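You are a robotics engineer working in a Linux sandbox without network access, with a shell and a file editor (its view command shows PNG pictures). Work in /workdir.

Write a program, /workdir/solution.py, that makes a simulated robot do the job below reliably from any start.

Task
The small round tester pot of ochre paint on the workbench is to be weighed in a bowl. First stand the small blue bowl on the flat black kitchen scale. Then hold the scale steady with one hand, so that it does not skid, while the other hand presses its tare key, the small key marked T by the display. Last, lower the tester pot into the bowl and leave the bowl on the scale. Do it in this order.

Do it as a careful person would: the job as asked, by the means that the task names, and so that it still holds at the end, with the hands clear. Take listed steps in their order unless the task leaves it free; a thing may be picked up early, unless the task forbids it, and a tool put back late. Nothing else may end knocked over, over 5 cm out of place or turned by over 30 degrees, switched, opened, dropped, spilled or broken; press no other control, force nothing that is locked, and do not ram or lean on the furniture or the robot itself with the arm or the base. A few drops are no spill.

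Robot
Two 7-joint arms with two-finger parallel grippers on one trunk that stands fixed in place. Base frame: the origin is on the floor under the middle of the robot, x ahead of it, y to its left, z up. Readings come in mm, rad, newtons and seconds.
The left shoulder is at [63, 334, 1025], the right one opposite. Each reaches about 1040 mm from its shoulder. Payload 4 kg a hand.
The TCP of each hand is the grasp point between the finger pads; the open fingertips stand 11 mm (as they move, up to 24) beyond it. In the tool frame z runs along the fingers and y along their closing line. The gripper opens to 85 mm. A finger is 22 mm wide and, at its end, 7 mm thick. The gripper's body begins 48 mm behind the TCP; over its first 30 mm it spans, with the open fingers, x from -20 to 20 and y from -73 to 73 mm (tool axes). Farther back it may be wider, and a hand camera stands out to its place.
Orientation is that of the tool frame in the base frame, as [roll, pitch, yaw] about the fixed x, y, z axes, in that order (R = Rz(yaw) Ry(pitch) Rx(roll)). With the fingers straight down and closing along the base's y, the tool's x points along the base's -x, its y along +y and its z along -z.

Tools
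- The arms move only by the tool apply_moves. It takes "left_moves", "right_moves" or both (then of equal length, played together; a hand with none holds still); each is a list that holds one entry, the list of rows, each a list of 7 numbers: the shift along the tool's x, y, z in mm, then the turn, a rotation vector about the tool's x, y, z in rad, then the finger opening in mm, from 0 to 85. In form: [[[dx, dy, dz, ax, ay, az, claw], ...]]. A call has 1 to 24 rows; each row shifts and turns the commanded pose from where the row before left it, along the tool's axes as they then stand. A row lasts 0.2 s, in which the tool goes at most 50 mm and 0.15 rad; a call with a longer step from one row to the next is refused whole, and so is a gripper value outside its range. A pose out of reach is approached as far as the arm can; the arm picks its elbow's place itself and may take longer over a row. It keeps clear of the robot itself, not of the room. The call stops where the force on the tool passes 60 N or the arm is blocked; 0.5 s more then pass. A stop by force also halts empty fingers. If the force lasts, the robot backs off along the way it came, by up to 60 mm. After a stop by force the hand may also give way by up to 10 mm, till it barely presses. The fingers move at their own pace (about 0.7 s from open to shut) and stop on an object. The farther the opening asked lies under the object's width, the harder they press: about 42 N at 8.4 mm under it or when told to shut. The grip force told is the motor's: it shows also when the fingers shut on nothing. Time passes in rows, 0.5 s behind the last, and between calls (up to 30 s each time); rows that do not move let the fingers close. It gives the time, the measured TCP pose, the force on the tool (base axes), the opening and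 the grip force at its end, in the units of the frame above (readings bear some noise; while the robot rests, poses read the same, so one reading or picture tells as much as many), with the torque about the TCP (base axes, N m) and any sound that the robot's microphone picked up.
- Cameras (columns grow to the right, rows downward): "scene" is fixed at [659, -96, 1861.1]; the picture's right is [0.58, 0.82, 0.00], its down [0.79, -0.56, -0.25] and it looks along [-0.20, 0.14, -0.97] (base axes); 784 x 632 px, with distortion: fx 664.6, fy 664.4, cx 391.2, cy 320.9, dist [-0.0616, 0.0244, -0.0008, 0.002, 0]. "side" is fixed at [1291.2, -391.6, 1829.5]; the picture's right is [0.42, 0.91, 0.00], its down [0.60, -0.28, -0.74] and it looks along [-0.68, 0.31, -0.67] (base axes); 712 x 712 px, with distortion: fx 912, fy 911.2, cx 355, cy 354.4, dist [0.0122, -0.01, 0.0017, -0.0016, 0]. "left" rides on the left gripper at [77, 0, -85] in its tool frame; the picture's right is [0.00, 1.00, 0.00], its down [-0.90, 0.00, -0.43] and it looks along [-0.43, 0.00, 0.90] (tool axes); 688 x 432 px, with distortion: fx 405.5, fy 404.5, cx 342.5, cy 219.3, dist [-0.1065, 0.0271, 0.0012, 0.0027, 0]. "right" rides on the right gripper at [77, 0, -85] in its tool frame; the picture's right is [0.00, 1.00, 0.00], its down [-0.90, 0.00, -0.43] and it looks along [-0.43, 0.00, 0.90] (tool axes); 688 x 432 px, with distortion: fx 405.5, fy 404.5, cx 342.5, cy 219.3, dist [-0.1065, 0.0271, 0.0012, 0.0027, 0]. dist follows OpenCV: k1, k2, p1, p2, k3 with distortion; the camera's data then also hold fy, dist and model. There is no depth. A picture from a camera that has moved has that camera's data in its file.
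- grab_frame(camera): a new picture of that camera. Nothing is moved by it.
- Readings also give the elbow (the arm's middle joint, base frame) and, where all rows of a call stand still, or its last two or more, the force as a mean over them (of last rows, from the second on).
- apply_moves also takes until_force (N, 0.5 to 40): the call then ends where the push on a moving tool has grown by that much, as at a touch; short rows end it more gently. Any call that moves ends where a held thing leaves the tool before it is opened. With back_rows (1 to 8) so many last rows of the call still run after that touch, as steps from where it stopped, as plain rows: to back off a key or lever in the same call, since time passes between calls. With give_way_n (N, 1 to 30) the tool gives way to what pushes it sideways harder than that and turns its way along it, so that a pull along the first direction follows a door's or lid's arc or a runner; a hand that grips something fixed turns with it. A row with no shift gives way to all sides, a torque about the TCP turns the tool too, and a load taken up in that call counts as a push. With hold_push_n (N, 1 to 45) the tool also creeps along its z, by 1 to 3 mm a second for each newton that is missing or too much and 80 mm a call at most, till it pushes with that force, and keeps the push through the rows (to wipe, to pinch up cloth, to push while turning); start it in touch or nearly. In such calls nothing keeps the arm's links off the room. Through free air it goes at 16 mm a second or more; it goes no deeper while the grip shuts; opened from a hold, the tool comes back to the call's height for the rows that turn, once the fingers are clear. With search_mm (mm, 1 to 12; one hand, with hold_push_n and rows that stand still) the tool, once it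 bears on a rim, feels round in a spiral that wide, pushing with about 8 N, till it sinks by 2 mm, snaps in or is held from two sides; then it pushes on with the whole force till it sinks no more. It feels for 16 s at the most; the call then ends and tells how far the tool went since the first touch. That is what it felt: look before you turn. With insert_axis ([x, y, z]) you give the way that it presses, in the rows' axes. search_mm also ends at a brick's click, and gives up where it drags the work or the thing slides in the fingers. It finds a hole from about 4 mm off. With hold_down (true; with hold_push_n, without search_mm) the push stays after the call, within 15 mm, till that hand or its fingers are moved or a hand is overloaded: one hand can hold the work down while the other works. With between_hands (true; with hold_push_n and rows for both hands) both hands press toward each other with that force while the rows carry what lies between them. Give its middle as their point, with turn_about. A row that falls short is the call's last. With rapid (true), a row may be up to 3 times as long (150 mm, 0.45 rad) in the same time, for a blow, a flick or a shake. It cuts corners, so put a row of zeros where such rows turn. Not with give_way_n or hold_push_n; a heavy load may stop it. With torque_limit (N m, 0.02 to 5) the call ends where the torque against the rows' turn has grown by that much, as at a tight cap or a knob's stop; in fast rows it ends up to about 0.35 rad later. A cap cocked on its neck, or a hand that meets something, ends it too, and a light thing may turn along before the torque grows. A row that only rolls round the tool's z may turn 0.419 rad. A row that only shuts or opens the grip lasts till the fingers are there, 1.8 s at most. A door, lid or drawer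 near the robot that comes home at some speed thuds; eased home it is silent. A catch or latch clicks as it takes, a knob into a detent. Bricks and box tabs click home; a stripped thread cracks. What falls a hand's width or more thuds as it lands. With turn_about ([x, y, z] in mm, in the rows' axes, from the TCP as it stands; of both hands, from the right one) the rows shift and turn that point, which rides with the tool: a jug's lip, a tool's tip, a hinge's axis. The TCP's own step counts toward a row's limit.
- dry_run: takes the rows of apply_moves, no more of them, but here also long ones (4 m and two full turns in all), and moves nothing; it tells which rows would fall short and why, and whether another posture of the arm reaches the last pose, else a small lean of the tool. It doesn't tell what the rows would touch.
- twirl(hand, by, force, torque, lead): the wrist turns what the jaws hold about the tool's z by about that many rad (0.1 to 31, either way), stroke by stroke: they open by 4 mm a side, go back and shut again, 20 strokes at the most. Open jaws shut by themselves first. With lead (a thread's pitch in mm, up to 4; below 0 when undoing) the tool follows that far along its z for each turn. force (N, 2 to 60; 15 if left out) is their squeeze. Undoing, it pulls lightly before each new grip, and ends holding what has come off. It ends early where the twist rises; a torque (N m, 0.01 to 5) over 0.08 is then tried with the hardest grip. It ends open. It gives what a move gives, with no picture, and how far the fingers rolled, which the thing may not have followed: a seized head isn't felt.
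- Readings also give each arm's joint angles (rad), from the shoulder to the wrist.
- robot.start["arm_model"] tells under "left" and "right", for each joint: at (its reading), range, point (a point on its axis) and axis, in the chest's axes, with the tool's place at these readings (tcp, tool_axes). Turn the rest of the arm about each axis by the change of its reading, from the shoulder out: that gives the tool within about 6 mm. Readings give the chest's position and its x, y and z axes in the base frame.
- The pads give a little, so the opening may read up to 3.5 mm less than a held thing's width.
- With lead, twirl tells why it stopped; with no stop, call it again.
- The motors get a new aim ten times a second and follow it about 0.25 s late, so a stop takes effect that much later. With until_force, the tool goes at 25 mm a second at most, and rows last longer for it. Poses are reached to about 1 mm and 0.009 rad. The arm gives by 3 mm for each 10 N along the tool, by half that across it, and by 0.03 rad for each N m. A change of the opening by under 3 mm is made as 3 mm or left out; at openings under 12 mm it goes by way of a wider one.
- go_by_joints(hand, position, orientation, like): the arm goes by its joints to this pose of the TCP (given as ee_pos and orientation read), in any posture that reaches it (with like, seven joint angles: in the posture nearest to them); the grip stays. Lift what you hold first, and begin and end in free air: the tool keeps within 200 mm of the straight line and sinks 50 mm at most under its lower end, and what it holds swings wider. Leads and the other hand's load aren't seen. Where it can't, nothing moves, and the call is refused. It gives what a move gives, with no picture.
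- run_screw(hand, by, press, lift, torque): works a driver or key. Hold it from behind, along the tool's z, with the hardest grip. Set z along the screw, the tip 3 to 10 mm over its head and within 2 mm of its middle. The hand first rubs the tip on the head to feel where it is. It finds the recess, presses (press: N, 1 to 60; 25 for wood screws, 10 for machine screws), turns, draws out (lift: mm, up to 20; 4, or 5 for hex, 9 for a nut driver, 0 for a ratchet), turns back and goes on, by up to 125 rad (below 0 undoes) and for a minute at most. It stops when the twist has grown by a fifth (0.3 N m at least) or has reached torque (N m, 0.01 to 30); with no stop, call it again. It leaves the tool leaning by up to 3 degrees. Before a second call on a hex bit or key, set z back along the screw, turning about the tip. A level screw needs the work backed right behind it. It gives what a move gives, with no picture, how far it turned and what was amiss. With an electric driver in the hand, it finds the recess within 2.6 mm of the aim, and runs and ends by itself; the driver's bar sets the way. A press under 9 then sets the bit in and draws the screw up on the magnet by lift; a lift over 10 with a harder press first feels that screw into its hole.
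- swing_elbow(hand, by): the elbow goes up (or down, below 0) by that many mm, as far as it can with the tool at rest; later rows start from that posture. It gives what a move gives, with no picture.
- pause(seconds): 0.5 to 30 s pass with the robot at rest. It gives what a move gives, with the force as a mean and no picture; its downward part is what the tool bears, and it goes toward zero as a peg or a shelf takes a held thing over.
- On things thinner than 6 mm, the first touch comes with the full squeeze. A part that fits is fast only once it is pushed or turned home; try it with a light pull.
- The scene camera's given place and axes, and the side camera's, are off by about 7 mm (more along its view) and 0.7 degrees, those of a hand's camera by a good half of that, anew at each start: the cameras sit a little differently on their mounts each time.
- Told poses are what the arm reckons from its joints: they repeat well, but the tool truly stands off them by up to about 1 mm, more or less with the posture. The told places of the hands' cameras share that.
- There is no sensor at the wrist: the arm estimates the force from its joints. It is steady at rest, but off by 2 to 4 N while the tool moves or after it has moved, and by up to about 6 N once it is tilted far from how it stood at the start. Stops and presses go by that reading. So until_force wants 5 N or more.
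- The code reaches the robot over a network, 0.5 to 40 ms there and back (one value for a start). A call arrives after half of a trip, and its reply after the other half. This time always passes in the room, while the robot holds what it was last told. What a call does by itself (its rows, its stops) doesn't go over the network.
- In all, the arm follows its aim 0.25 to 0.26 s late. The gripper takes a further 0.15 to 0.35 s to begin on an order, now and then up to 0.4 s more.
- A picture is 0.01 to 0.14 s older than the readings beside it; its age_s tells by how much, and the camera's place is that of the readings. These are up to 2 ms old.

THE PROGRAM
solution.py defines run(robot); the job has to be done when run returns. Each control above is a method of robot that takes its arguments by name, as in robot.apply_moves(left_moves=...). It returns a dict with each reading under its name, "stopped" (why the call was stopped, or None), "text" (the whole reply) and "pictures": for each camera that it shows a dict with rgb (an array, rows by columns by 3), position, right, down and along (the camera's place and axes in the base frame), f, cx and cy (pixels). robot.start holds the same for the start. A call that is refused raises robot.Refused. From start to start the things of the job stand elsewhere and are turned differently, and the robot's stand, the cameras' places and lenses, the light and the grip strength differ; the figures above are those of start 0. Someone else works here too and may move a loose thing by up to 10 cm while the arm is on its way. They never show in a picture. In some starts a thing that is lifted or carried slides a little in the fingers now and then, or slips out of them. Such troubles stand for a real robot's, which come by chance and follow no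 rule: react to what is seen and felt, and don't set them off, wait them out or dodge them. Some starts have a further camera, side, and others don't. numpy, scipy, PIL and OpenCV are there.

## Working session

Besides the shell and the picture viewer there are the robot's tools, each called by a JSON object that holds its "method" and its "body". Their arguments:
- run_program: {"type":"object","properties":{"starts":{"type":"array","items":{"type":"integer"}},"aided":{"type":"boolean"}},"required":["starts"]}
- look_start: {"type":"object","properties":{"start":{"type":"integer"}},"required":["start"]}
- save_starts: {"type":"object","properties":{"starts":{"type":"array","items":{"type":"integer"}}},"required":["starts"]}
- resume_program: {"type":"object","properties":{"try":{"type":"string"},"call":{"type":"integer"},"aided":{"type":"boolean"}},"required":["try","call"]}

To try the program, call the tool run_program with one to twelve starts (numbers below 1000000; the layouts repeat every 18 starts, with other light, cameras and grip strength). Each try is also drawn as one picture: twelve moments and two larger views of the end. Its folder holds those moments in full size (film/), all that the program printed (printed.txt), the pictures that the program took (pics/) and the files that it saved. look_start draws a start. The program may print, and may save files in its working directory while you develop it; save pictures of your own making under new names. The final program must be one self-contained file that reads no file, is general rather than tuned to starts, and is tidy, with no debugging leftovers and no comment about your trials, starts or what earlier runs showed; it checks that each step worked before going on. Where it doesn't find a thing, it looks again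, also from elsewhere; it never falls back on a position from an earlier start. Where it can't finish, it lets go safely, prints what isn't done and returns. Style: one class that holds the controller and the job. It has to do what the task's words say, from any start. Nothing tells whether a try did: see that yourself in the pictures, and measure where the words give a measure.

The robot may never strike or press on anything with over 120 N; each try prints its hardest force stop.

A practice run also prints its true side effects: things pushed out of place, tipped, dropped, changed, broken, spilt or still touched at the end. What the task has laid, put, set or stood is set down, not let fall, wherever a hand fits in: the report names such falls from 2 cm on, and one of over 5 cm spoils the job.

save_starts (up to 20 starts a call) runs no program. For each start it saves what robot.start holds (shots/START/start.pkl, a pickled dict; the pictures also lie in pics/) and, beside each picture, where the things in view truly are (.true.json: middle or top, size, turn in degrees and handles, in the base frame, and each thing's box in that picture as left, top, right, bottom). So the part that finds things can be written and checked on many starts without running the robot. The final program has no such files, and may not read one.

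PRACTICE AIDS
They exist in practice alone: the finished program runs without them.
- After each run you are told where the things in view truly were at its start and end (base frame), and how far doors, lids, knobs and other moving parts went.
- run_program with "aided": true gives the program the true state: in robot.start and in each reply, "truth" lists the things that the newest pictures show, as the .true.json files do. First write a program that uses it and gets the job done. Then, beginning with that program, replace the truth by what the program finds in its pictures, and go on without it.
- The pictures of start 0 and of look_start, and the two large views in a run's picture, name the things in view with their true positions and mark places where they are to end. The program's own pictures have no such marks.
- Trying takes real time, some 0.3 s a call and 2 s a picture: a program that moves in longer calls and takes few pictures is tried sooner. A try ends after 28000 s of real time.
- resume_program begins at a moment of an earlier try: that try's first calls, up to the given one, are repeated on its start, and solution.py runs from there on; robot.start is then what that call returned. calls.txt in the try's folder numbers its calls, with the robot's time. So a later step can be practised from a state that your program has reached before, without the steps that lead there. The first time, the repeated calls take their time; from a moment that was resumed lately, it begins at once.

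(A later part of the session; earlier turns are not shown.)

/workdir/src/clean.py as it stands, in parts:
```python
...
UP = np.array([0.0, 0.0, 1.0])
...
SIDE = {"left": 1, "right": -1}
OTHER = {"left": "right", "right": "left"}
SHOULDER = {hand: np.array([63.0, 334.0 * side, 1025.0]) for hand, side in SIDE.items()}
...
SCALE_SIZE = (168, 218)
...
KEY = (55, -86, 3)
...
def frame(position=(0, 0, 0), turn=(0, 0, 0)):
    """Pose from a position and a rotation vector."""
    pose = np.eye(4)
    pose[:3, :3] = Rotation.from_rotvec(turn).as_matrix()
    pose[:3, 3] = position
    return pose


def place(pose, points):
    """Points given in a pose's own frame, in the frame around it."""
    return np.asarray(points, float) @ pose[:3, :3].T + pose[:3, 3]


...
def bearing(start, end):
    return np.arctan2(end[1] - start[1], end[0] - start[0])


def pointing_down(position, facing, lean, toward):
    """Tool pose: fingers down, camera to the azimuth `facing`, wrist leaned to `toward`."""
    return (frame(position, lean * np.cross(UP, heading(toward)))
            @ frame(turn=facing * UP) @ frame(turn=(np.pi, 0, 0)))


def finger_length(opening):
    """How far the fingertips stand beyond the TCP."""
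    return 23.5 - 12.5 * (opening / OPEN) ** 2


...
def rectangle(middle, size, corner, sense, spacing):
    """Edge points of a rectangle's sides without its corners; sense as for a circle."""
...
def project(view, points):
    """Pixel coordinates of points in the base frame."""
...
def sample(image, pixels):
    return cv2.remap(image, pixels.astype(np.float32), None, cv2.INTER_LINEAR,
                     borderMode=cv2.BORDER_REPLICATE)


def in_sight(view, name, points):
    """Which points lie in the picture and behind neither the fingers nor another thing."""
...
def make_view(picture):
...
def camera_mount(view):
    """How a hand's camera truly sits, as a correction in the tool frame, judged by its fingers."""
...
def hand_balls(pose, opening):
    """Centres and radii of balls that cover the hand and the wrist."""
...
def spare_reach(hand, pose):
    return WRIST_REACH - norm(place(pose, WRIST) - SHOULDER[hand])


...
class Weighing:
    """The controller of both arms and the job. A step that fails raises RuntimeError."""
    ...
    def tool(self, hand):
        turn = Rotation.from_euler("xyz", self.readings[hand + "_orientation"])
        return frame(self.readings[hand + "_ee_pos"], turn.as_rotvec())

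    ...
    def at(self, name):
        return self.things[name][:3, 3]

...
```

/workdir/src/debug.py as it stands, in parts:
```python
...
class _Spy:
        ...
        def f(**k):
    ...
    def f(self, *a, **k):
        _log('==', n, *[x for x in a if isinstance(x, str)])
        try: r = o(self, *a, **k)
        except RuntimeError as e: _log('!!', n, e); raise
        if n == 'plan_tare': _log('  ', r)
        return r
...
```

```bash
cd /workdir; cat > dev/trouble.py <<'E'
import sys,re,glob,cv2,numpy as np
# shows the lines before each first-level trouble and a montage of the last picture before it
ims=[]; N=int(sys.argv[1])
for d in sys.argv[2:]:
    L=open(d+'/log.txt').read().split('\n'); k=0
    pics=sorted(f for f in glob.glob(d+'/pics/*.png') if not f.split('/')[-1].startswith('000'))
    for i,l in enumerate(L):
        if l.startswith('!!') and not L[i-1].startswith('!!'):
            k+=1
            if k>N: break
            j=max(j for j in range(i) if ' PIC ' in L[j]); npic=sum(' PIC ' in x for x in L[:j])
            print(d,l); print('\n'.join(x[:150] for x in L[j-1:i] if ' PIC ' not in x)[:900])
            im=cv2.resize(cv2.imread(pics[npic]),(516,324),interpolation=cv2.INTER_AREA); cv2.putText(im,d[5:]+' '+pics[npic].split('/')[-1],(5,18),0,.55,(0,0,255),2); ims.append(im)
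while len(ims)%3: ims.append(ims[0]*0)
if ims: cv2.imwrite('/tmp/m.png',np.vstack([np.hstack(ims[i:i+3]) for i in range(0,len(ims),3)]))
E
python3 dev/trouble.py 2 runs/008_start{2,3,4,6,7,8}
```

```text
runs/008_start2 !! poise the scale isn't where it was
45 apply left  t 77.4 [683.3 -74.7 996.4] w 0.0 F [ 1.2  1.9 -1. ] 9.3 q [ 0.4  0.9 -0.5  0.9  0.4  1.1 -0.8] 
     fit scale [ 585.2 -107.7  897.3] tilt 0.0 m 0.64 s 0.14  ('err', array([ 0.2, -2.7, -0.7]))
     fit scale [ 627.9 -117.2  897.3] tilt 0.0 m 0.34 s 0.55  ('err', array([ 42.9, -12.2,  -0.7]))
     fit scale [ 627.4 -131.2  897.3] tilt 0.0 m 0.33 s 0.55  ('err', array([ 42.4, -26.2,  -0.7]))
     fit scale [628.6 -97.1 897.3] tilt 0.0 m 0.25 s 0.55  ('err', array([43.6,  7.9, -0.7]))
     fit scale [ 793.2 -126.5  897.3] tilt 0.0 m 0.20 s 0.67  ('err', array([208.2, -21.5,  -0.7]))
runs/008_start2 !! tare the display doesn't show zero
81 apply left  t 140.1 [ 652.9 -156.9 1049.3] w 85.2 F [ 1.7  1.7 -1.3] -0.5 q [ 0.5  0.9 -0.6  0.6  0.6  1.3 -0.2] 
     fit scale [ 586.6 -104.2  897.4] tilt 0.0 m 0.96 s 0.67  ('err', array([ 1.6,  0.8, -0.6]))
runs/008_start3 !! pick the bowl isn't where it was
9 apply right  t 27.3 [ 567.  -409.8  970.7] w 40.0 F [-1.1 -0.9 -0.1] -3.6 q [-0.9  0.5 -0.9  1.7  0.5  0.8  1.5] 
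     fit bowl [ 642.3 -396.2  923.8] tilt 0.0 m 0.00 s 0.72  ('err', array([ 63.3, -19.2,  -0.2]))
     fit bowl [ 642.3 -396.2  924.1] tilt 0.0 m 0.00 s 0.72 free ('err', array([ 63.3, -19.2,   0.1]))
     fit bowl [ 578.6 -375.8  923.6] tilt 0.0 m 1.00 s 0.73  ('err', array([-0.4,  1.2, -0.4]))
runs/008_start3 !! stand_bowl the scale isn't under the bowl
38 apply right  t 66.1 [530.9 -81.2 963.5] w 6.4 F [-0.6 -1.2 -1.5] -1.4 q [ 0.1  0.5 -0.6  1.7  0.5  0.8  0.9] 
     fit bowl [589.9 -66.  959.9] tilt 0.2 m 0.94 s 0.52 free ('err', array([-3.1,  0.9,  0.9]))
     fit scale [580.2 -80.2 897.8] tilt 0.0 m 1.00 s 0.05  ('err', array([ 0.2,  0.8, -0.2]))
runs/008_start4 !! pick the bowl isn't where it was
9 apply right  t 27.5 [ 545.7 -245.1  971.2] w 40.0 F [-1.9  2.3  2.2] -0.3 q [-0.6  0.5 -1.1  1.8  0.6  0.9  1.3] 
     fit bowl [ 615.  -217.2  924.1] tilt 0.0 m 0.05 s 0.73  ('err', array([ 14. , -54.2,   0.1]))
     fit bowl [ 610.7 -172.8  919.1] tilt 3.1 m 0.62 s 0.83 free ('err', array([ 9.6, -8.7, -4.9]))
     fit bowl [ 601.9 -169.9  924.4] tilt 0.0 m 1.00 s 0.73  ('err', array([ 0.9, -6.9,  0.4]))
runs/008_start4 !! stand_bowl the scale isn't under the bowl
36 apply right  t 66.1 [533.   -3.2 965.7] w 4.3 F [-1.7  0.4 -0.3] 0.3 q [ 0.1  0.7 -0.9  1.5  0.7  1.   0.9] 
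     fit bowl [586.2  26.4 960.6] tilt 0.1 m 1.00 s 0.45 free ('err', array([-0.8, -0.6,  0.6]))
     fit scale [603.5  27.6 898.1] tilt 0.0 m 1.00 s 0.05  ('err', array([1.5, 0.6, 0.1]))
runs/008_start6 !! stand_bowl the scale isn't under the bowl
20 apply right  t 39.8 [440.7 -12.3 964. ] w 6.0 F [ 0.1 -3.  -3. ] -0.2 q [ 0.5  0.4 -0.4  1.8  0.4  0.8  0.9] 
     fit bowl [494.6  13.6 959.9] tilt 0.2 m 0.97 s 0.52 free ('err', array([-3.4, -0.5, -1.1]))
     fit scale [494.6  -4.  897.1] tilt 0.0 m 1.00 s 0.07  ('err', array([-0.4,  0. , -0.9]))
runs/008_start6 !! stand_bowl the scale isn't under the bowl
57 apply right  t 95.7 [440.5 -12.3 963.3] w 6.0 F [ 0.6 -1.5 -3.4] 1.3 q [ 0.4  0.4 -0.4  1.8  0.4  0.8  1. ] 
     fit bowl [494.7  13.8 958.1] tilt 0.3 m 0.97 s 0.52 free ('err', array([-3.4, -0.2, -0.9]))
     fit scale [494.7  -4.3 897.1] tilt 0.0 m 1.00 s 0.08  ('err', array([-0.3, -0.3, -0.9]))
runs/008_start7 !! poise the scale isn't where it was
36 apply left  t 60.2 [561.5  84.5 992.9] w 0.0 F [-1.  -0.6  0. ] 0.1 q [-0.1  0.5 -0.5  1.6 -0.   0.8 -0.4] 
     fit scale [558.5 -25.3 897.6] tilt 0.0 m 1.00 s 0.05  ('err', array([-0.5,  0.7, -0.4]))
     fit scale [562.3 -23.7 897.6] tilt 0.0 m 0.73 s 0.07  ('err', array([ 3.3,  2.3, -0.4]))
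     fit scale [592.1 -50.3 897.6] tilt 0.0 m 0.05 s 0.38  ('err', array([ 33.1, -24.3,  -0.4]))
     fit scale [568.1 -62.4 897.6] tilt 0.0 m 0.14 s 0.14  ('err', array([  9.1, -36.4,  -0.4]))
     fit scale [589.8 -28.5 897.6] tilt 0.0 m 0.19 s 0.31  ('err', array([30.8, -2.5, -0.4]))
runs/008_start7 !! poise the scale isn't where it was
51 apply left  t 81.9 [562.   85.5 993.3] w 0.0 F [-0.8 -0.1  1.4] -1.1 q [-0.1  0.5 -0.6  1.5  0.   0.8 -0.4] 
     fit scale [558.3 -25.  897.6] tilt 0.0 m 1.00 s 0.05  ('err', array([-0.7,  1. , -0.4]))
     fit scale [562.1 -23.6 897.6] tilt 0.0 m 0.73 s 0.07  ('err', array([ 3.1,  2.4, -0.4]))
     fit scale [594.  -46.4 897.6] tilt 0.0 m 0.07 s 0.38  ('err', array([ 35. , -20.4,  -0.4]))
     fit scale [566.2 -63.  897.6] tilt 0.0 m 0.20 s 0.13  ('err', array([  7.2, -37. ,  -0.4]))
     fit scale [573.7  -8.2 897.6] tilt 0.0 m 0.12 s 0.10  ('err', array([14.7, 17.8, -0.4]))
runs/008_start8 !! stand_bowl the scale isn't under the bowl
24 apply right  t 42.6 [500.7 -21.7 962. ] w 5.9 F [-1.1 -1.1  0.1] 0.1 q [ 0.4  0.5 -0.4  1.6  0.4  0.8  0.9] 
     fit bowl [558.5  -2.7 958. ] tilt 0.1 m 0.97 s 0.50 free ('err', array([-1.5, -0.7, -1. ]))
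     fit scale [546.5 -12.8 897. ] tilt 0.0 m 1.00 s 0.05  ('err', array([ 0.5,  0.2, -1. ]))
runs/008_start8 !! stand_bowl the scale isn't under the bowl
57 apply right  t 93.8 [501.3 -20.3 962.2] w 5.6 F [-2.5 -0.7 -0.6] 0.0 q [ 0.3  0.5 -0.5  1.6  0.5  0.9  0.9] 
     fit bowl [559.4  -1.6 958.5] tilt 0.1 m 1.00 s 0.45 free ('err', array([-1.6, -1.6, -0.5]))
     fit scale [546.8 -13.2 897. ] tilt 0.0 m 1.00 s 0.05  ('err', array([ 0.8, -0.2, -1. ]))
```

View /tmp/m.png

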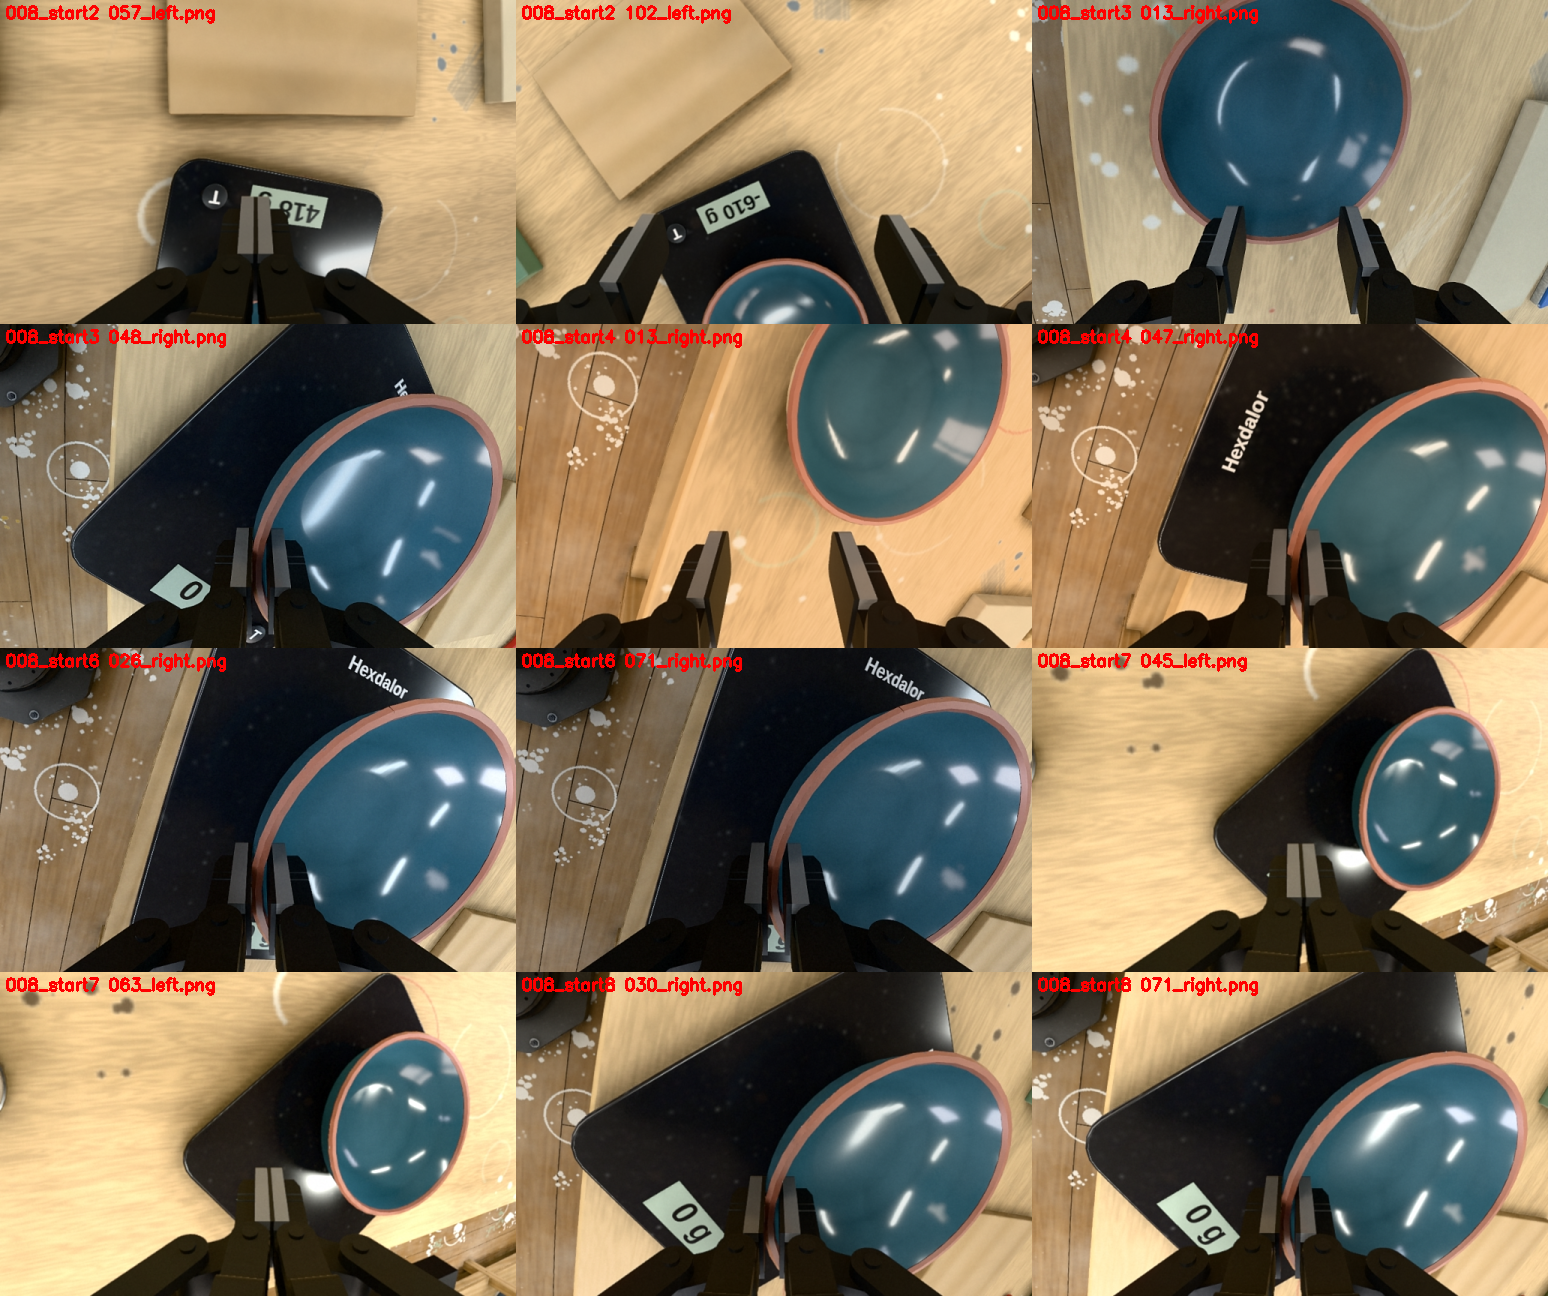

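```bash
cd /workdir; grep -A1 plan_tare runs/008_start{1,2,5,7,9}/log.txt | grep "(" | cut -c1-190 | awk '!s[$0]++' | head -14; sed -n '/== tare/,$p' runs/008_start2/log.txt | grep -v PIC | cut -c1-170 | head -16; grep -B8 -A14 "held thing left" runs/008_start3/log.txt | cut -c1-200 | head -40
```

```text
runs/008_start1/log.txt-   ('left', ((-60, -88, 0), 0.42, np.float64(2.0169691569565833)), ((55, -86, 3), 0.42, np.float64(4.187372123244852)))
runs/008_start2/log.txt-   ('right', ((-58, 101, 0), 0.2, np.float64(4.71238898038469)), ((55, -86, 3), 0.42, np.float64(2.4407015391095)))
runs/008_start2/log.txt-   ('right', ((-58, 101, 0), 0.2, np.float64(4.71238898038469)), ((55, -86, 3), 0.42, np.float64(2.440548150759666)))
runs/008_start2/log.txt-   ('left', ((58, 101, 0), 0.42, np.float64(1.5707963267948966)), ((55, -86, 3), 0.42, np.float64(4.132436138821651)))
runs/008_start2/log.txt-   ('left', ((58, 101, 0), 0.42, np.float64(1.5707963267948966)), ((55, -86, 3), 0.42, np.float64(4.132429815999824)))
runs/008_start2/log.txt-   ('left', ((58, 101, 0), 0.42, np.float64(1.5707963267948966)), ((55, -86, 3), 0.42, np.float64(4.132239603041057)))
runs/008_start2/log.txt-   ('left', ((58, 101, 0), 0.42, np.float64(1.5707963267948966)), ((55, -86, 3), 0.42, np.float64(4.132353009809157)))
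runs/008_start2/log.txt-   ('left', ((58, 101, 0), 0.42, np.float64(1.5707963267948966)), ((55, -86, 3), 0.42, np.float64(4.132417183739508)))
runs/008_start2/log.txt-   ('left', ((58, 101, 0), 0.42, np.float64(1.5707963267948966)), ((55, -86, 3), 0.42, np.float64(4.132270568636808)))
runs/008_start5/log.txt-   ('right', ((-60, -88, 0), 0.42, np.float64(4.235336848206703)), ((55, -86, 3), 0.42, np.float64(1.5707963267948966)))
runs/008_start7/log.txt-   ('left', ((-60, -88, 0), 0.42, np.float64(2.0425112773157967)), ((55, -86, 3), 0.42, np.float64(3.6986515543741287)))
runs/008_start7/log.txt-   ('left', ((-60, -88, 0), 0.42, np.float64(2.0423922922376634)), ((55, -86, 3), 0.42, np.float64(3.6980995235407663)))
runs/008_start7/log.txt-   ('left', ((-60, -88, 0), 0.42, np.float64(2.042138849359626)), ((55, -86, 3), 0.42, np.float64(3.6981974037491816)))
runs/008_start7/log.txt-   ('left', ((-60, -88, 0), 0.42, np.float64(2.042438360310692)), ((55, -86, 3), 0.42, np.float64(3.698611717035615)))
== tare
33 apply right  t 53.4 [ 374.7 -446.8 1100.4] w 84.8 F [ 0.9 -2.   0.6] -0.2 q [-0.4 -0.1 -0.1  1.8 -0.   1.2  0. ] 
34 apply left  t 55.7 [ 571.4  190.1 1079.6] w 85.2 F [0.6 2.2 1.7] -0.1 q [-0.1  0.3 -0.5  1.6  0.2  0.9 -0.1] 
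     fit fingers [ 572.2  190.5 1078.6] tilt 25.1 m 0.94 s 0.99  
     fit pot [603.  180.9 936.3] tilt 0.0 m 0.00 s 1.00  ('err', array([-17. ,   0.9,  -0.2]))
     fit pot [611.2 183.8 948.2] tilt 0.1 m 0.03 s 1.00 free ('err', array([-8.8,  3.8, 11.7]))
     fit pot [621.2 181.5 936.4] tilt 0.0 m 1.00 s 1.00  ('err', array([ 1.2,  1.5, -0.1]))
== plan_tare
   ('right', ((-58, 101, 0), 0.2, np.float64(4.71238898038469)), ((55, -86, 3), 0.42, np.float64(2.4407015391095)))
36 apply left  t 59.1 [ 373.1  446.8 1098.1] w 85.2 F [0.3 1.8 1.1] 0.0 q [-0.5 -0.1 -0.1  1.8 -0.   1.2  0. ] 
== poise right
37 apply right  t 62.2 [ 472.1 -138.8 1071.8] w 0.0 F [ 0.5 -2.3 -1.6] 0.8 q [-0.   0.3 -0.5  1.4 -0.   1.3 -0.4] 
38 apply right  t 63.7 [ 473.1 -135.9 1071.2] w 0.0 F [-0.1 -2.4 -1.5] 0.8 q [-0.   0.3 -0.5  1.4 -0.   1.3 -0.4] 
39 apply right  t 64.6 [ 472.2 -135.6  991.5] w 0.0 F [ 0.4 -1.3  0.7] 1.0 q [-0.   0.4 -0.5  1.6 -0.   1.1 -0.4] 
     fit scale [ 583.5 -107.2  897.3] tilt 0.0 m 1.00 s 0.25  ('err', array([-1.5, -2.2, -0.7]))
41 apply right {'until_force': 10} t 67.7 [ 471.  -137.5  926.6] w 0.0 F [ 0.5 -3.2  0.2] 1.0 q [ 0.   0.5 -0.4  1.7  0.   0.9 -0.4] 
167 apply right  t 267.1 [ 523.7 -390.5  928.2] w 4.4 F [-1.6 -1.6 -0.3] 0.3 q [-0.8  0.4 -0.8  1.9  0.3  0.6  1.6] 
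== bring
168 apply right  t 268.1 [ 523.4 -390.3  964.8] w 4.4 F [-1.1 -0.6 -1. ] -0.3 q [-0.8  0.4 -0.8  1.8  0.3  0.7  1.7] 
169 PIC right [('scale', array([580., -81., 889.]), 0), ('bowl', array([ 585., -380.,  939.]), 0), ('pot', array([670., 180., 907.]), 0)]
     fit bowl [ 583.1 -378.2  960.8] tilt 0.2 m 0.93 s 0.47 free ('err', array([-1.9,  1.7, -0.2]))
170 apply right  t 269.7 [ 526.1 -304.2  963.7] w 7.9 F [-1.5 -2.  -2.6] 0.1 q [-0.6  0.4 -0.8  1.9  0.3  0.7  1.4] 
171 PIC right [('scale', array([580., -81., 889.]), 0), ('bowl', array([ 583., -295.,  920.]), 15), ('pot', array([670., 180., 907.]), 0)]
     fit bowl [ 583.5 -292.5  939.7] tilt 22.0 m 0.94 s 0.53 free ('err', array([-7.5,  0.5, -0.7]))
172 apply right  t 270.4 [ 525.4 -304.6  962.7] w 0.0 F [-1.4 -1.3  0.4] 0.3 q [-0.6  0.3 -0.8  1.9  0.3  0.6  1.5] ['stopped in row 1 (right hand): the held thing left the tool; the commanded pose is
!! bring the right hand was stopped: stopped in row 1 (right hand): the held thing left the tool; the commanded pose is now the measured one
!! stand_bowl the right hand was stopped: stopped in row 1 (right hand): the held thing left the tool; the commanded pose is now the measured one
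== let_go
173 apply right  t 271.6 [ 525.  -304.7 1010.4] w 0.0 F [-1.1 -0.8  1.2] 0.8 q [-0.7  0.3 -0.9  1.8  0.2  0.7  1.5] 
174 go_by left  t 273.2 [ 373.2  447.1 1099.9] w 85.1 F [3.2 1.6 0.8] 1.3 q [-0.6 -0.1 -0.2  1.8 -0.   1.2  0.1] 
175 apply left  t 273.9 [ 373.3  447.1 1099.9] w 85.1 F [3.2 1.6 0.9] 1.3 q [-0.6 -0.1 -0.2  1.8 -0.   1.2  0.1] 
176 go_by right  t 278.8 [ 373.  -447.  1099.8] w 0.0 F [-1.6 -2.2  1.5] 0.4 q [-0.7 -0.1 -0.3  1.8 -0.1  1.2  0.1] 
177 apply right  t 280.3 [ 372.8 -447.1 1099.8] w 85.1 F [-1.6 -1.6  1.3] 0.4 q [-0.7 -0.1 -0.3  1.8 -0.1  1.2  0.1] 
== survey
178 apply right  t 283.0 [ 550.8  -95.9 1079.8] w 85.1 F [-0.9 -1.7  0.3] 1.1 q [-0.1  0.3 -0.7  1.5  0.3  0.9 -0.2] 
179 PIC right [('scale', array([580., -81., 889.]), 0), ('bowl', array([ 596., -293.,  902.]), 0), ('pot', array([670., 180., 907.]), 0)]
     fit scale [579.7 -81.1 898. ] tilt 0.0 m 0.97 s 0.98  ('err', array([-0.3, -0.1,  0. ]))
     fit bowl [ 570.7 -295.9  923.8] tilt 0.0 m 0.00 s 0.00  ('err', array([-25.3,  -2.9,  -0.2]))
     fit bowl [ 570.7 -295.9  944.7] tilt 0.0 m 0.00 s 0.00 free ('err', array([-25.3,  -2.9,  20.7]))
     fit bowl [ 595.5 -292.6  923.8] tilt 0.0 m 1.00 s 0.27  ('err', array([-0.5,  0.4, -0.2]))
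     fit bowl [ 590.8 -279.2  944.2] tilt 3.1 m 1.00 s 0.25 free ('err', array([-6.2, 14.4, 20.2]))
```

```bash
cd /workdir; cat > dev/t_side.py <<'E'
import sys; sys.path.insert(0,'src')
import pickle,glob
from clean import *
np.set_printoptions(suppress=True,linewidth=200,precision=2)
def load(d):
    V=pickle.load(open(d+'/views.pkl','rb')); pics=sorted(f for f in glob.glob(d+'/pics/*.png') if not f.split('/')[-1].startswith('000')); M={}
    for l,f in zip(V,pics):
        h=l['cam']; v=make_view(dict(l['pic'],rgb=cv2.imread(f)[...,::-1])); v['file']=f; v['n']=l['n']
        if h in SIDE:
            r=l['read']; tool=frame(r[h+'_ee_pos'],Rotation.from_euler('xyz',r[h+'_orientation']).as_rotvec())
            v['tool']=tool; v['opening']=r[h+'_gripper_width']
            if M.get(h) is None: M[h]=camera_mount(v)
            v['pose']=tool@M[h]@inv(tool)@v['pose']
        P={}
        for n,m in {'scale':'kitchen scale','bowl':'small bowl','pot':'tester pot'}.items():
            x=l['truth'].get(m)
            if x: P[n]=frame([*x['centre'][:2],x['centre'][2]+{'scale':9,'bowl':22,'pot':29.5}[n]],np.radians(x['yaw'])*UP*(n=='scale'))
        v['covers']={n:P[n] for n in('bowl','pot') if n in P}
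        yield v,P
if __name__=='__main__':
  rows=[]
  E=rectangle((0,0,0),SCALE_SIZE,20,-1,6)
  for d in glob.glob('runs/008_*'):
    for k,(v,P) in enumerate(load(d)):
        if k>25: break
        S=P['scale']; eye=place(inv(S),v['pose'][:3,3]); out=np.cross(UP,E[:,3:])
        pts=place(S,E[:,:3]); ok=in_sight(v,'scale',pts)
        slope=((eye-E[:,:3])*out).sum(1)/eye[2]
        st=np.arange(-14,5,.1)
        prof=sample(v['channels'][0],project(v,place(S,E[:,None,:3]-out[:,None]*(-st)[None,:,None]*1.0)))
        rise=prof[:,8:]-prof[:,:-8]; pos=st[4:-4][rise.argmax(1)]
        g=ok&(rise.max(1)>0.04)&(eye[2]<230)
        rows+=list(zip(slope[g],pos[g]))
  R=np.array(rows)
  for a in np.arange(-1,1.3,.1):
    m=(R[:,0]>a)&(R[:,0]<a+.1)
    if m.sum()>5: print(round(a+.05,2),m.sum(),np.percentile(R[m,1],[20,50,80]))
E
python3 dev/t_side.py
```

```text
Traceback (most recent call last):
  File "/workdir/dev/t_side.py", line 24, in <module>
    for k,(v,P) in enumerate(load(d)):
                   ~~~~~~~~~^^^^^^^^^
  File "/workdir/dev/t_side.py", line 13, in load
    v['pose']=tool@M[h]@inv(tool)@v['pose']
              ~~~~^~~~~
ValueError: matmul: Input operand 1 does not have enough dimensions (has 0, gufunc core with signature (n?,k),(k,m?)->(n?,m?) requires 1)
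```

```bash
cd /workdir; grep -H "fit fingers" runs/008_*/log.txt | cut -c1-120; sed -i "s/            v\['pose'\]=tool@M\[h\]/            if M[h] is None: continue\n            v['pose']=tool@M[h]/" dev/t_side.py; python3 dev/t_side.py;  sed -n '/== tare/,$p' runs/008_start2/log.txt | grep -v PIC | cut -c1-170 | sed -n '16,19p'
```

```text
runs/008_start1/log.txt:     fit fingers [ 522.3  -74.3 1088. ] tilt 25.3 m 0.80 s 0.99  
runs/008_start1/log.txt:     fit fingers [ 588.9  232.1 1083. ] tilt 25.0 m 0.96 s 0.95  
runs/008_start2/log.txt:     fit fingers [ 534.3 -116.9 1088. ] tilt 25.3 m 0.78 s 0.96  
runs/008_start2/log.txt:     fit fingers [ 572.2  190.5 1078.6] tilt 25.1 m 0.94 s 0.99  
runs/008_start3/log.txt:     fit fingers [ 560.5  -87.  1088.7] tilt 25.1 m 0.68 s 0.96  
runs/008_start3/log.txt:     fit fingers [ 651.3  189.7 1080.6] tilt 25.0 m 0.95 s 1.00  
runs/008_start4/log.txt:     fit fingers [ 574.    11.6 1099. ] tilt 25.0 m 0.73 s 0.92  
runs/008_start4/log.txt:     fit fingers [ 692.1  239.4 1081.9] tilt 25.4 m 0.86 s 1.00  
runs/008_start5/log.txt:     fit fingers [ 528.8   -3.4 1096.4] tilt 24.9 m 0.77 s 0.90  
runs/008_start5/log.txt:     fit fingers [ 580.4  283.1 1084.2] tilt 25.3 m 0.98 s 0.95  
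runs/008_start6/log.txt:     fit fingers [ 465.1  -34.3 1098.2] tilt 25.3 m 0.67 s 0.97  
runs/008_start6/log.txt:     fit fingers [ 581.1  177.8 1092.2] tilt 25.5 m 0.59 s 0.92  
runs/008_start6/log.txt:     fit fingers [ 532.2  177.1 1179.8] tilt 25.2 m 0.62 s 0.92  
runs/008_start7/log.txt:     fit fingers [ 536.8  -27.4 1087.8] tilt 25.0 m 0.64 s 0.97  
runs/008_start7/log.txt:     fit fingers [ 598.4  242.9 1074. ] tilt 25.1 m 0.84 s 1.00  
runs/008_start8/log.txt:     fit fingers [ 504.2  -41.8 1086.9] tilt 25.2 m 0.58 s 0.97  
runs/008_start8/log.txt:     fit fingers [ 454.9  -45.3 1176.9] tilt 25.5 m 0.62 s 0.97  
runs/008_start8/log.txt:     fit fingers [ 577.6  176.4 1076.6] tilt 25.3 m 0.89 s 1.00  
runs/008_start9/log.txt:     fit fingers [ 560.6  -16.7 1094.7] tilt 24.9 m 0.85 s 0.95  
runs/008_start9/log.txt:     fit fingers [ 652.1  228.4 1082. ] tilt 25.3 m 0.87 s 0.95  
-0.95 38 [-1.1  -0.7   0.86]
-0.85 47 [-1.6 -0.3  1.7]
-0.75 32 [0.72 1.1  1.48]
-0.55 66 [-10.1  -0.1   0.4]
-0.45 167 [-0.   0.7  1.3]
-0.35 220 [-0.6   0.15  1.12]
-0.25 237 [-0.6  0.3  1.3]
-0.15 118 [-1.06  0.1   0.8 ]
-0.05 90 [-0.3  0.1  0.6]
0.05 137 [-1.1 -0.   1.2]
0.15 281 [-0.   0.6  1.6]
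0.25 208 [-0.9  1.   1.6]
0.35 21 [0.2 0.4 2.4]
0.45 19 [0.2 1.8 2. ]
0.55 64 [-0.24  1.2   1.5 ]
0.75 17 [0.92 4.4  4.5 ]
0.85 32 [4.12 4.3  4.5 ]
41 apply right {'until_force': 10} t 67.7 [ 471.  -137.5  926.6] w 0.0 F [ 0.5 -3.2  0.2] 1.0 q [ 0.   0.5 -0.4  1.7  0.   0.9 -0.4] 
42 apply right {'hold_push_n': 10} t 70.2 [ 471.1 -137.4  921.9] w 0.0 F [-2.3 -3.3  9.6] 1.0 q [ 0.   0.5 -0.4  1.8  0.   0.9 -0.4] 
== poise left
43 apply left  t 74.7 [ 679.7  -74.8 1075.6] w 0.0 F [1.9 0.6 0.4] 9.5 q [ 0.4  0.8 -0.5  0.6  0.4  1.3 -0.7] 
```

```bash
cd /workdir; cat > dev/t_plan.py <<'E'
import sys; sys.path.insert(0,'src')
from clean import *
np.set_printoptions(suppress=True,linewidth=200,precision=2)
class R: start={}
w=Weighing(R)
def tip(point,lean,toward,facing):
    pose = pointing_down((0, 0, 0), facing, lean, toward)
    corner = np.r_[np.clip(-pose[2, :2] * 20, -1, 1) * (10, 5), finger_length(0)]
    pose[:3, 3] = place(w.things["scale"], point) - place(pose, corner)
    return pose
def plan(facings,leans):
    def stances(hand,point):
        home = bearing(w.at("scale"), SHOULDER[hand]) % (2 * np.pi)
        for lean, toward,f in product(leans, np.linspace(home, np.pi - SIDE[hand] * np.pi / 2, 3),facings):
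            pose=tip(point,lean,toward,f*SIDE[hand])
            yield (lean,round(np.degrees(toward)),f), min(w.room(hand,pose,0),spare_reach(hand,frame(110*UP)@pose)+10), hand_balls(pose,0)
    P=[]
    for h in SIDE:
        for (hold, room, (a, ra)), (press, r2, (b, rb)) in product(list(stances(h,(-64,-90,0))),list(stances(OTHER[h],KEY))):
            bt=(norm(a[:, None] - b, axis=2) - ra[:, None] - rb).min()
            P.append((min(room,r2,bt-30,20)-5*(hold[0]+press[0])-abs(hold[2])-abs(press[2]),round(room),round(r2),round(bt),h,hold,press))
    return max(P,key=lambda p:p[0])[1:]
for pos in [(560,0),(633,-100)]:
  for yaw in range(-180,180,30):
    S=frame((*pos,898),np.radians(yaw)*UP); w.things={'scale':S,'bowl':frame(place(S,(0,18,44))),'pot':frame((620,230,937))}
    print(pos,yaw,plan((0,),(.2,.42)),'|',plan((0,.7,1.4),(.25,.45)))
E
python3 dev/t_plan.py
```

```text
(560, 0) -180 (30, 18, 38, 'left', (0.42, 90, 0), (0.42, 214, 0)) | (37, 24, 52, 'left', (0.25, 118, 0), (0.45, 214, 0.7))
(560, 0) -150 (36, 33, 50, 'left', (0.42, 118, 0), (0.42, 214, 0)) | (35, 34, 52, 'left', (0.25, 90, 0), (0.45, 214, 0))
(560, 0) -120 (31, 35, 51, 'left', (0.2, 118, 0), (0.42, 214, 0)) | (32, 32, 50, 'left', (0.25, 90, 0.7), (0.25, 242, 0))
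(560, 0) -90 (42, 34, 53, 'left', (0.42, 118, 0), (0.42, 242, 0)) | (38, 20, 52, 'left', (0.25, 118, 0), (0.25, 270, 1.4))
(560, 0) -60 (43, 26, 54, 'left', (0.42, 146, 0), (0.2, 242, 0)) | (41, 27, 50, 'left', (0.25, 146, 0), (0.25, 270, 0.7))
(560, 0) -30 (42, 40, 53, 'left', (0.42, 146, 0), (0.42, 270, 0)) | (39, 30, 50, 'left', (0.25, 118, 0.7), (0.25, 270, 0))
(560, 0) 0 (43, 1, 36, 'right', (0.42, 214, 0), (0.42, 90, 0)) | (33, 31, 52, 'left', (0.45, 146, 0.7), (0.25, 242, 0))
(560, 0) 30 (35, 20, 55, 'right', (0.42, 214, 0), (0.42, 90, 0)) | (42, 19, 50, 'right', (0.25, 214, 0.7), (0.45, 90, 0))
(560, 0) 60 (31, 39, 55, 'right', (0.42, 214, 0), (0.42, 118, 0)) | (30, 34, 51, 'right', (0.25, 214, 0), (0.45, 90, 0))
(560, 0) 90 (43, 37, 53, 'right', (0.42, 242, 0), (0.42, 118, 0)) | (43, 27, 52, 'right', (0.25, 242, 0), (0.25, 90, 1.4))
(560, 0) 120 (45, 25, 57, 'right', (0.42, 242, 0), (0.42, 146, 0)) | (22, 25, 57, 'right', (0.25, 242, 0), (0.45, 146, 0))
(560, 0) 150 (24, 29, 48, 'right', (0.42, 242, 0), (0.42, 146, 0)) | (21, 36, 51, 'right', (0.45, 270, 0), (0.25, 146, 0.7))
(633, -100) -180 (1, 36, 32, 'right', (0.42, 270, 0), (0.42, 143, 0)) | (43, 34, 51, 'left', (0.45, 116, 0), (0.45, 236, 0.7))
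(633, -100) -150 (44, 25, 52, 'left', (0.42, 116, 0), (0.42, 236, 0)) | (34, 38, 50, 'left', (0.25, 116, 0), (0.45, 202, 0))
(633, -100) -120 (31, 36, 50, 'left', (0.2, 116, 0), (0.42, 202, 0)) | (32, 40, 52, 'left', (0.25, 90, 0.7), (0.25, 270, 0))
(633, -100) -90 (43, 40, 50, 'left', (0.42, 143, 0), (0.42, 270, 0)) | (38, 20, 53, 'left', (0.25, 116, 0), (0.25, 270, 1.4))
(633, -100) -60 (43, 26, 53, 'left', (0.42, 143, 0), (0.2, 236, 0)) | (41, 27, 51, 'left', (0.25, 143, 0), (0.25, 270, 0.7))
(633, -100) -30 (41, 40, 53, 'left', (0.42, 143, 0), (0.42, 270, 0)) | (38, 30, 50, 'left', (0.25, 116, 0.7), (0.25, 270, 0))
(633, -100) 0 (21, 35, 30, 'left', (0.42, 143, 0), (0.42, 270, 0)) | (32, 24, 55, 'left', (0.45, 143, 0.7), (0.25, 270, 0))
(633, -100) 30 (25, -27, 8, 'right', (0.2, 202, 0), (0.42, 143, 0)) | (18, 17, 31, 'left', (0.45, 143, 1.4), (0.25, 236, 0))
(633, -100) 60 (32, -9, 22, 'right', (0.2, 270, 0), (0.42, 143, 0)) | (27, 4, 47, 'right', (0.25, 202, 0), (0.45, 143, 0.7))
(633, -100) 90 (41, 26, 41, 'right', (0.42, 236, 0), (0.42, 143, 0)) | (42, 39, 54, 'right', (0.25, 202, 0.7), (0.45, 143, 0.7))
(633, -100) 120 (36, 26, 53, 'right', (0.42, 236, 0), (0.42, 143, 0)) | (41, 27, 57, 'right', (0.45, 236, 0), (0.45, 143, 0))
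(633, -100) 150 (22, 30, 45, 'right', (0.42, 236, 0), (0.42, 143, 0)) | (21, 31, 49, 'right', (0.45, 236, 0), (0.45, 143, 0))
```

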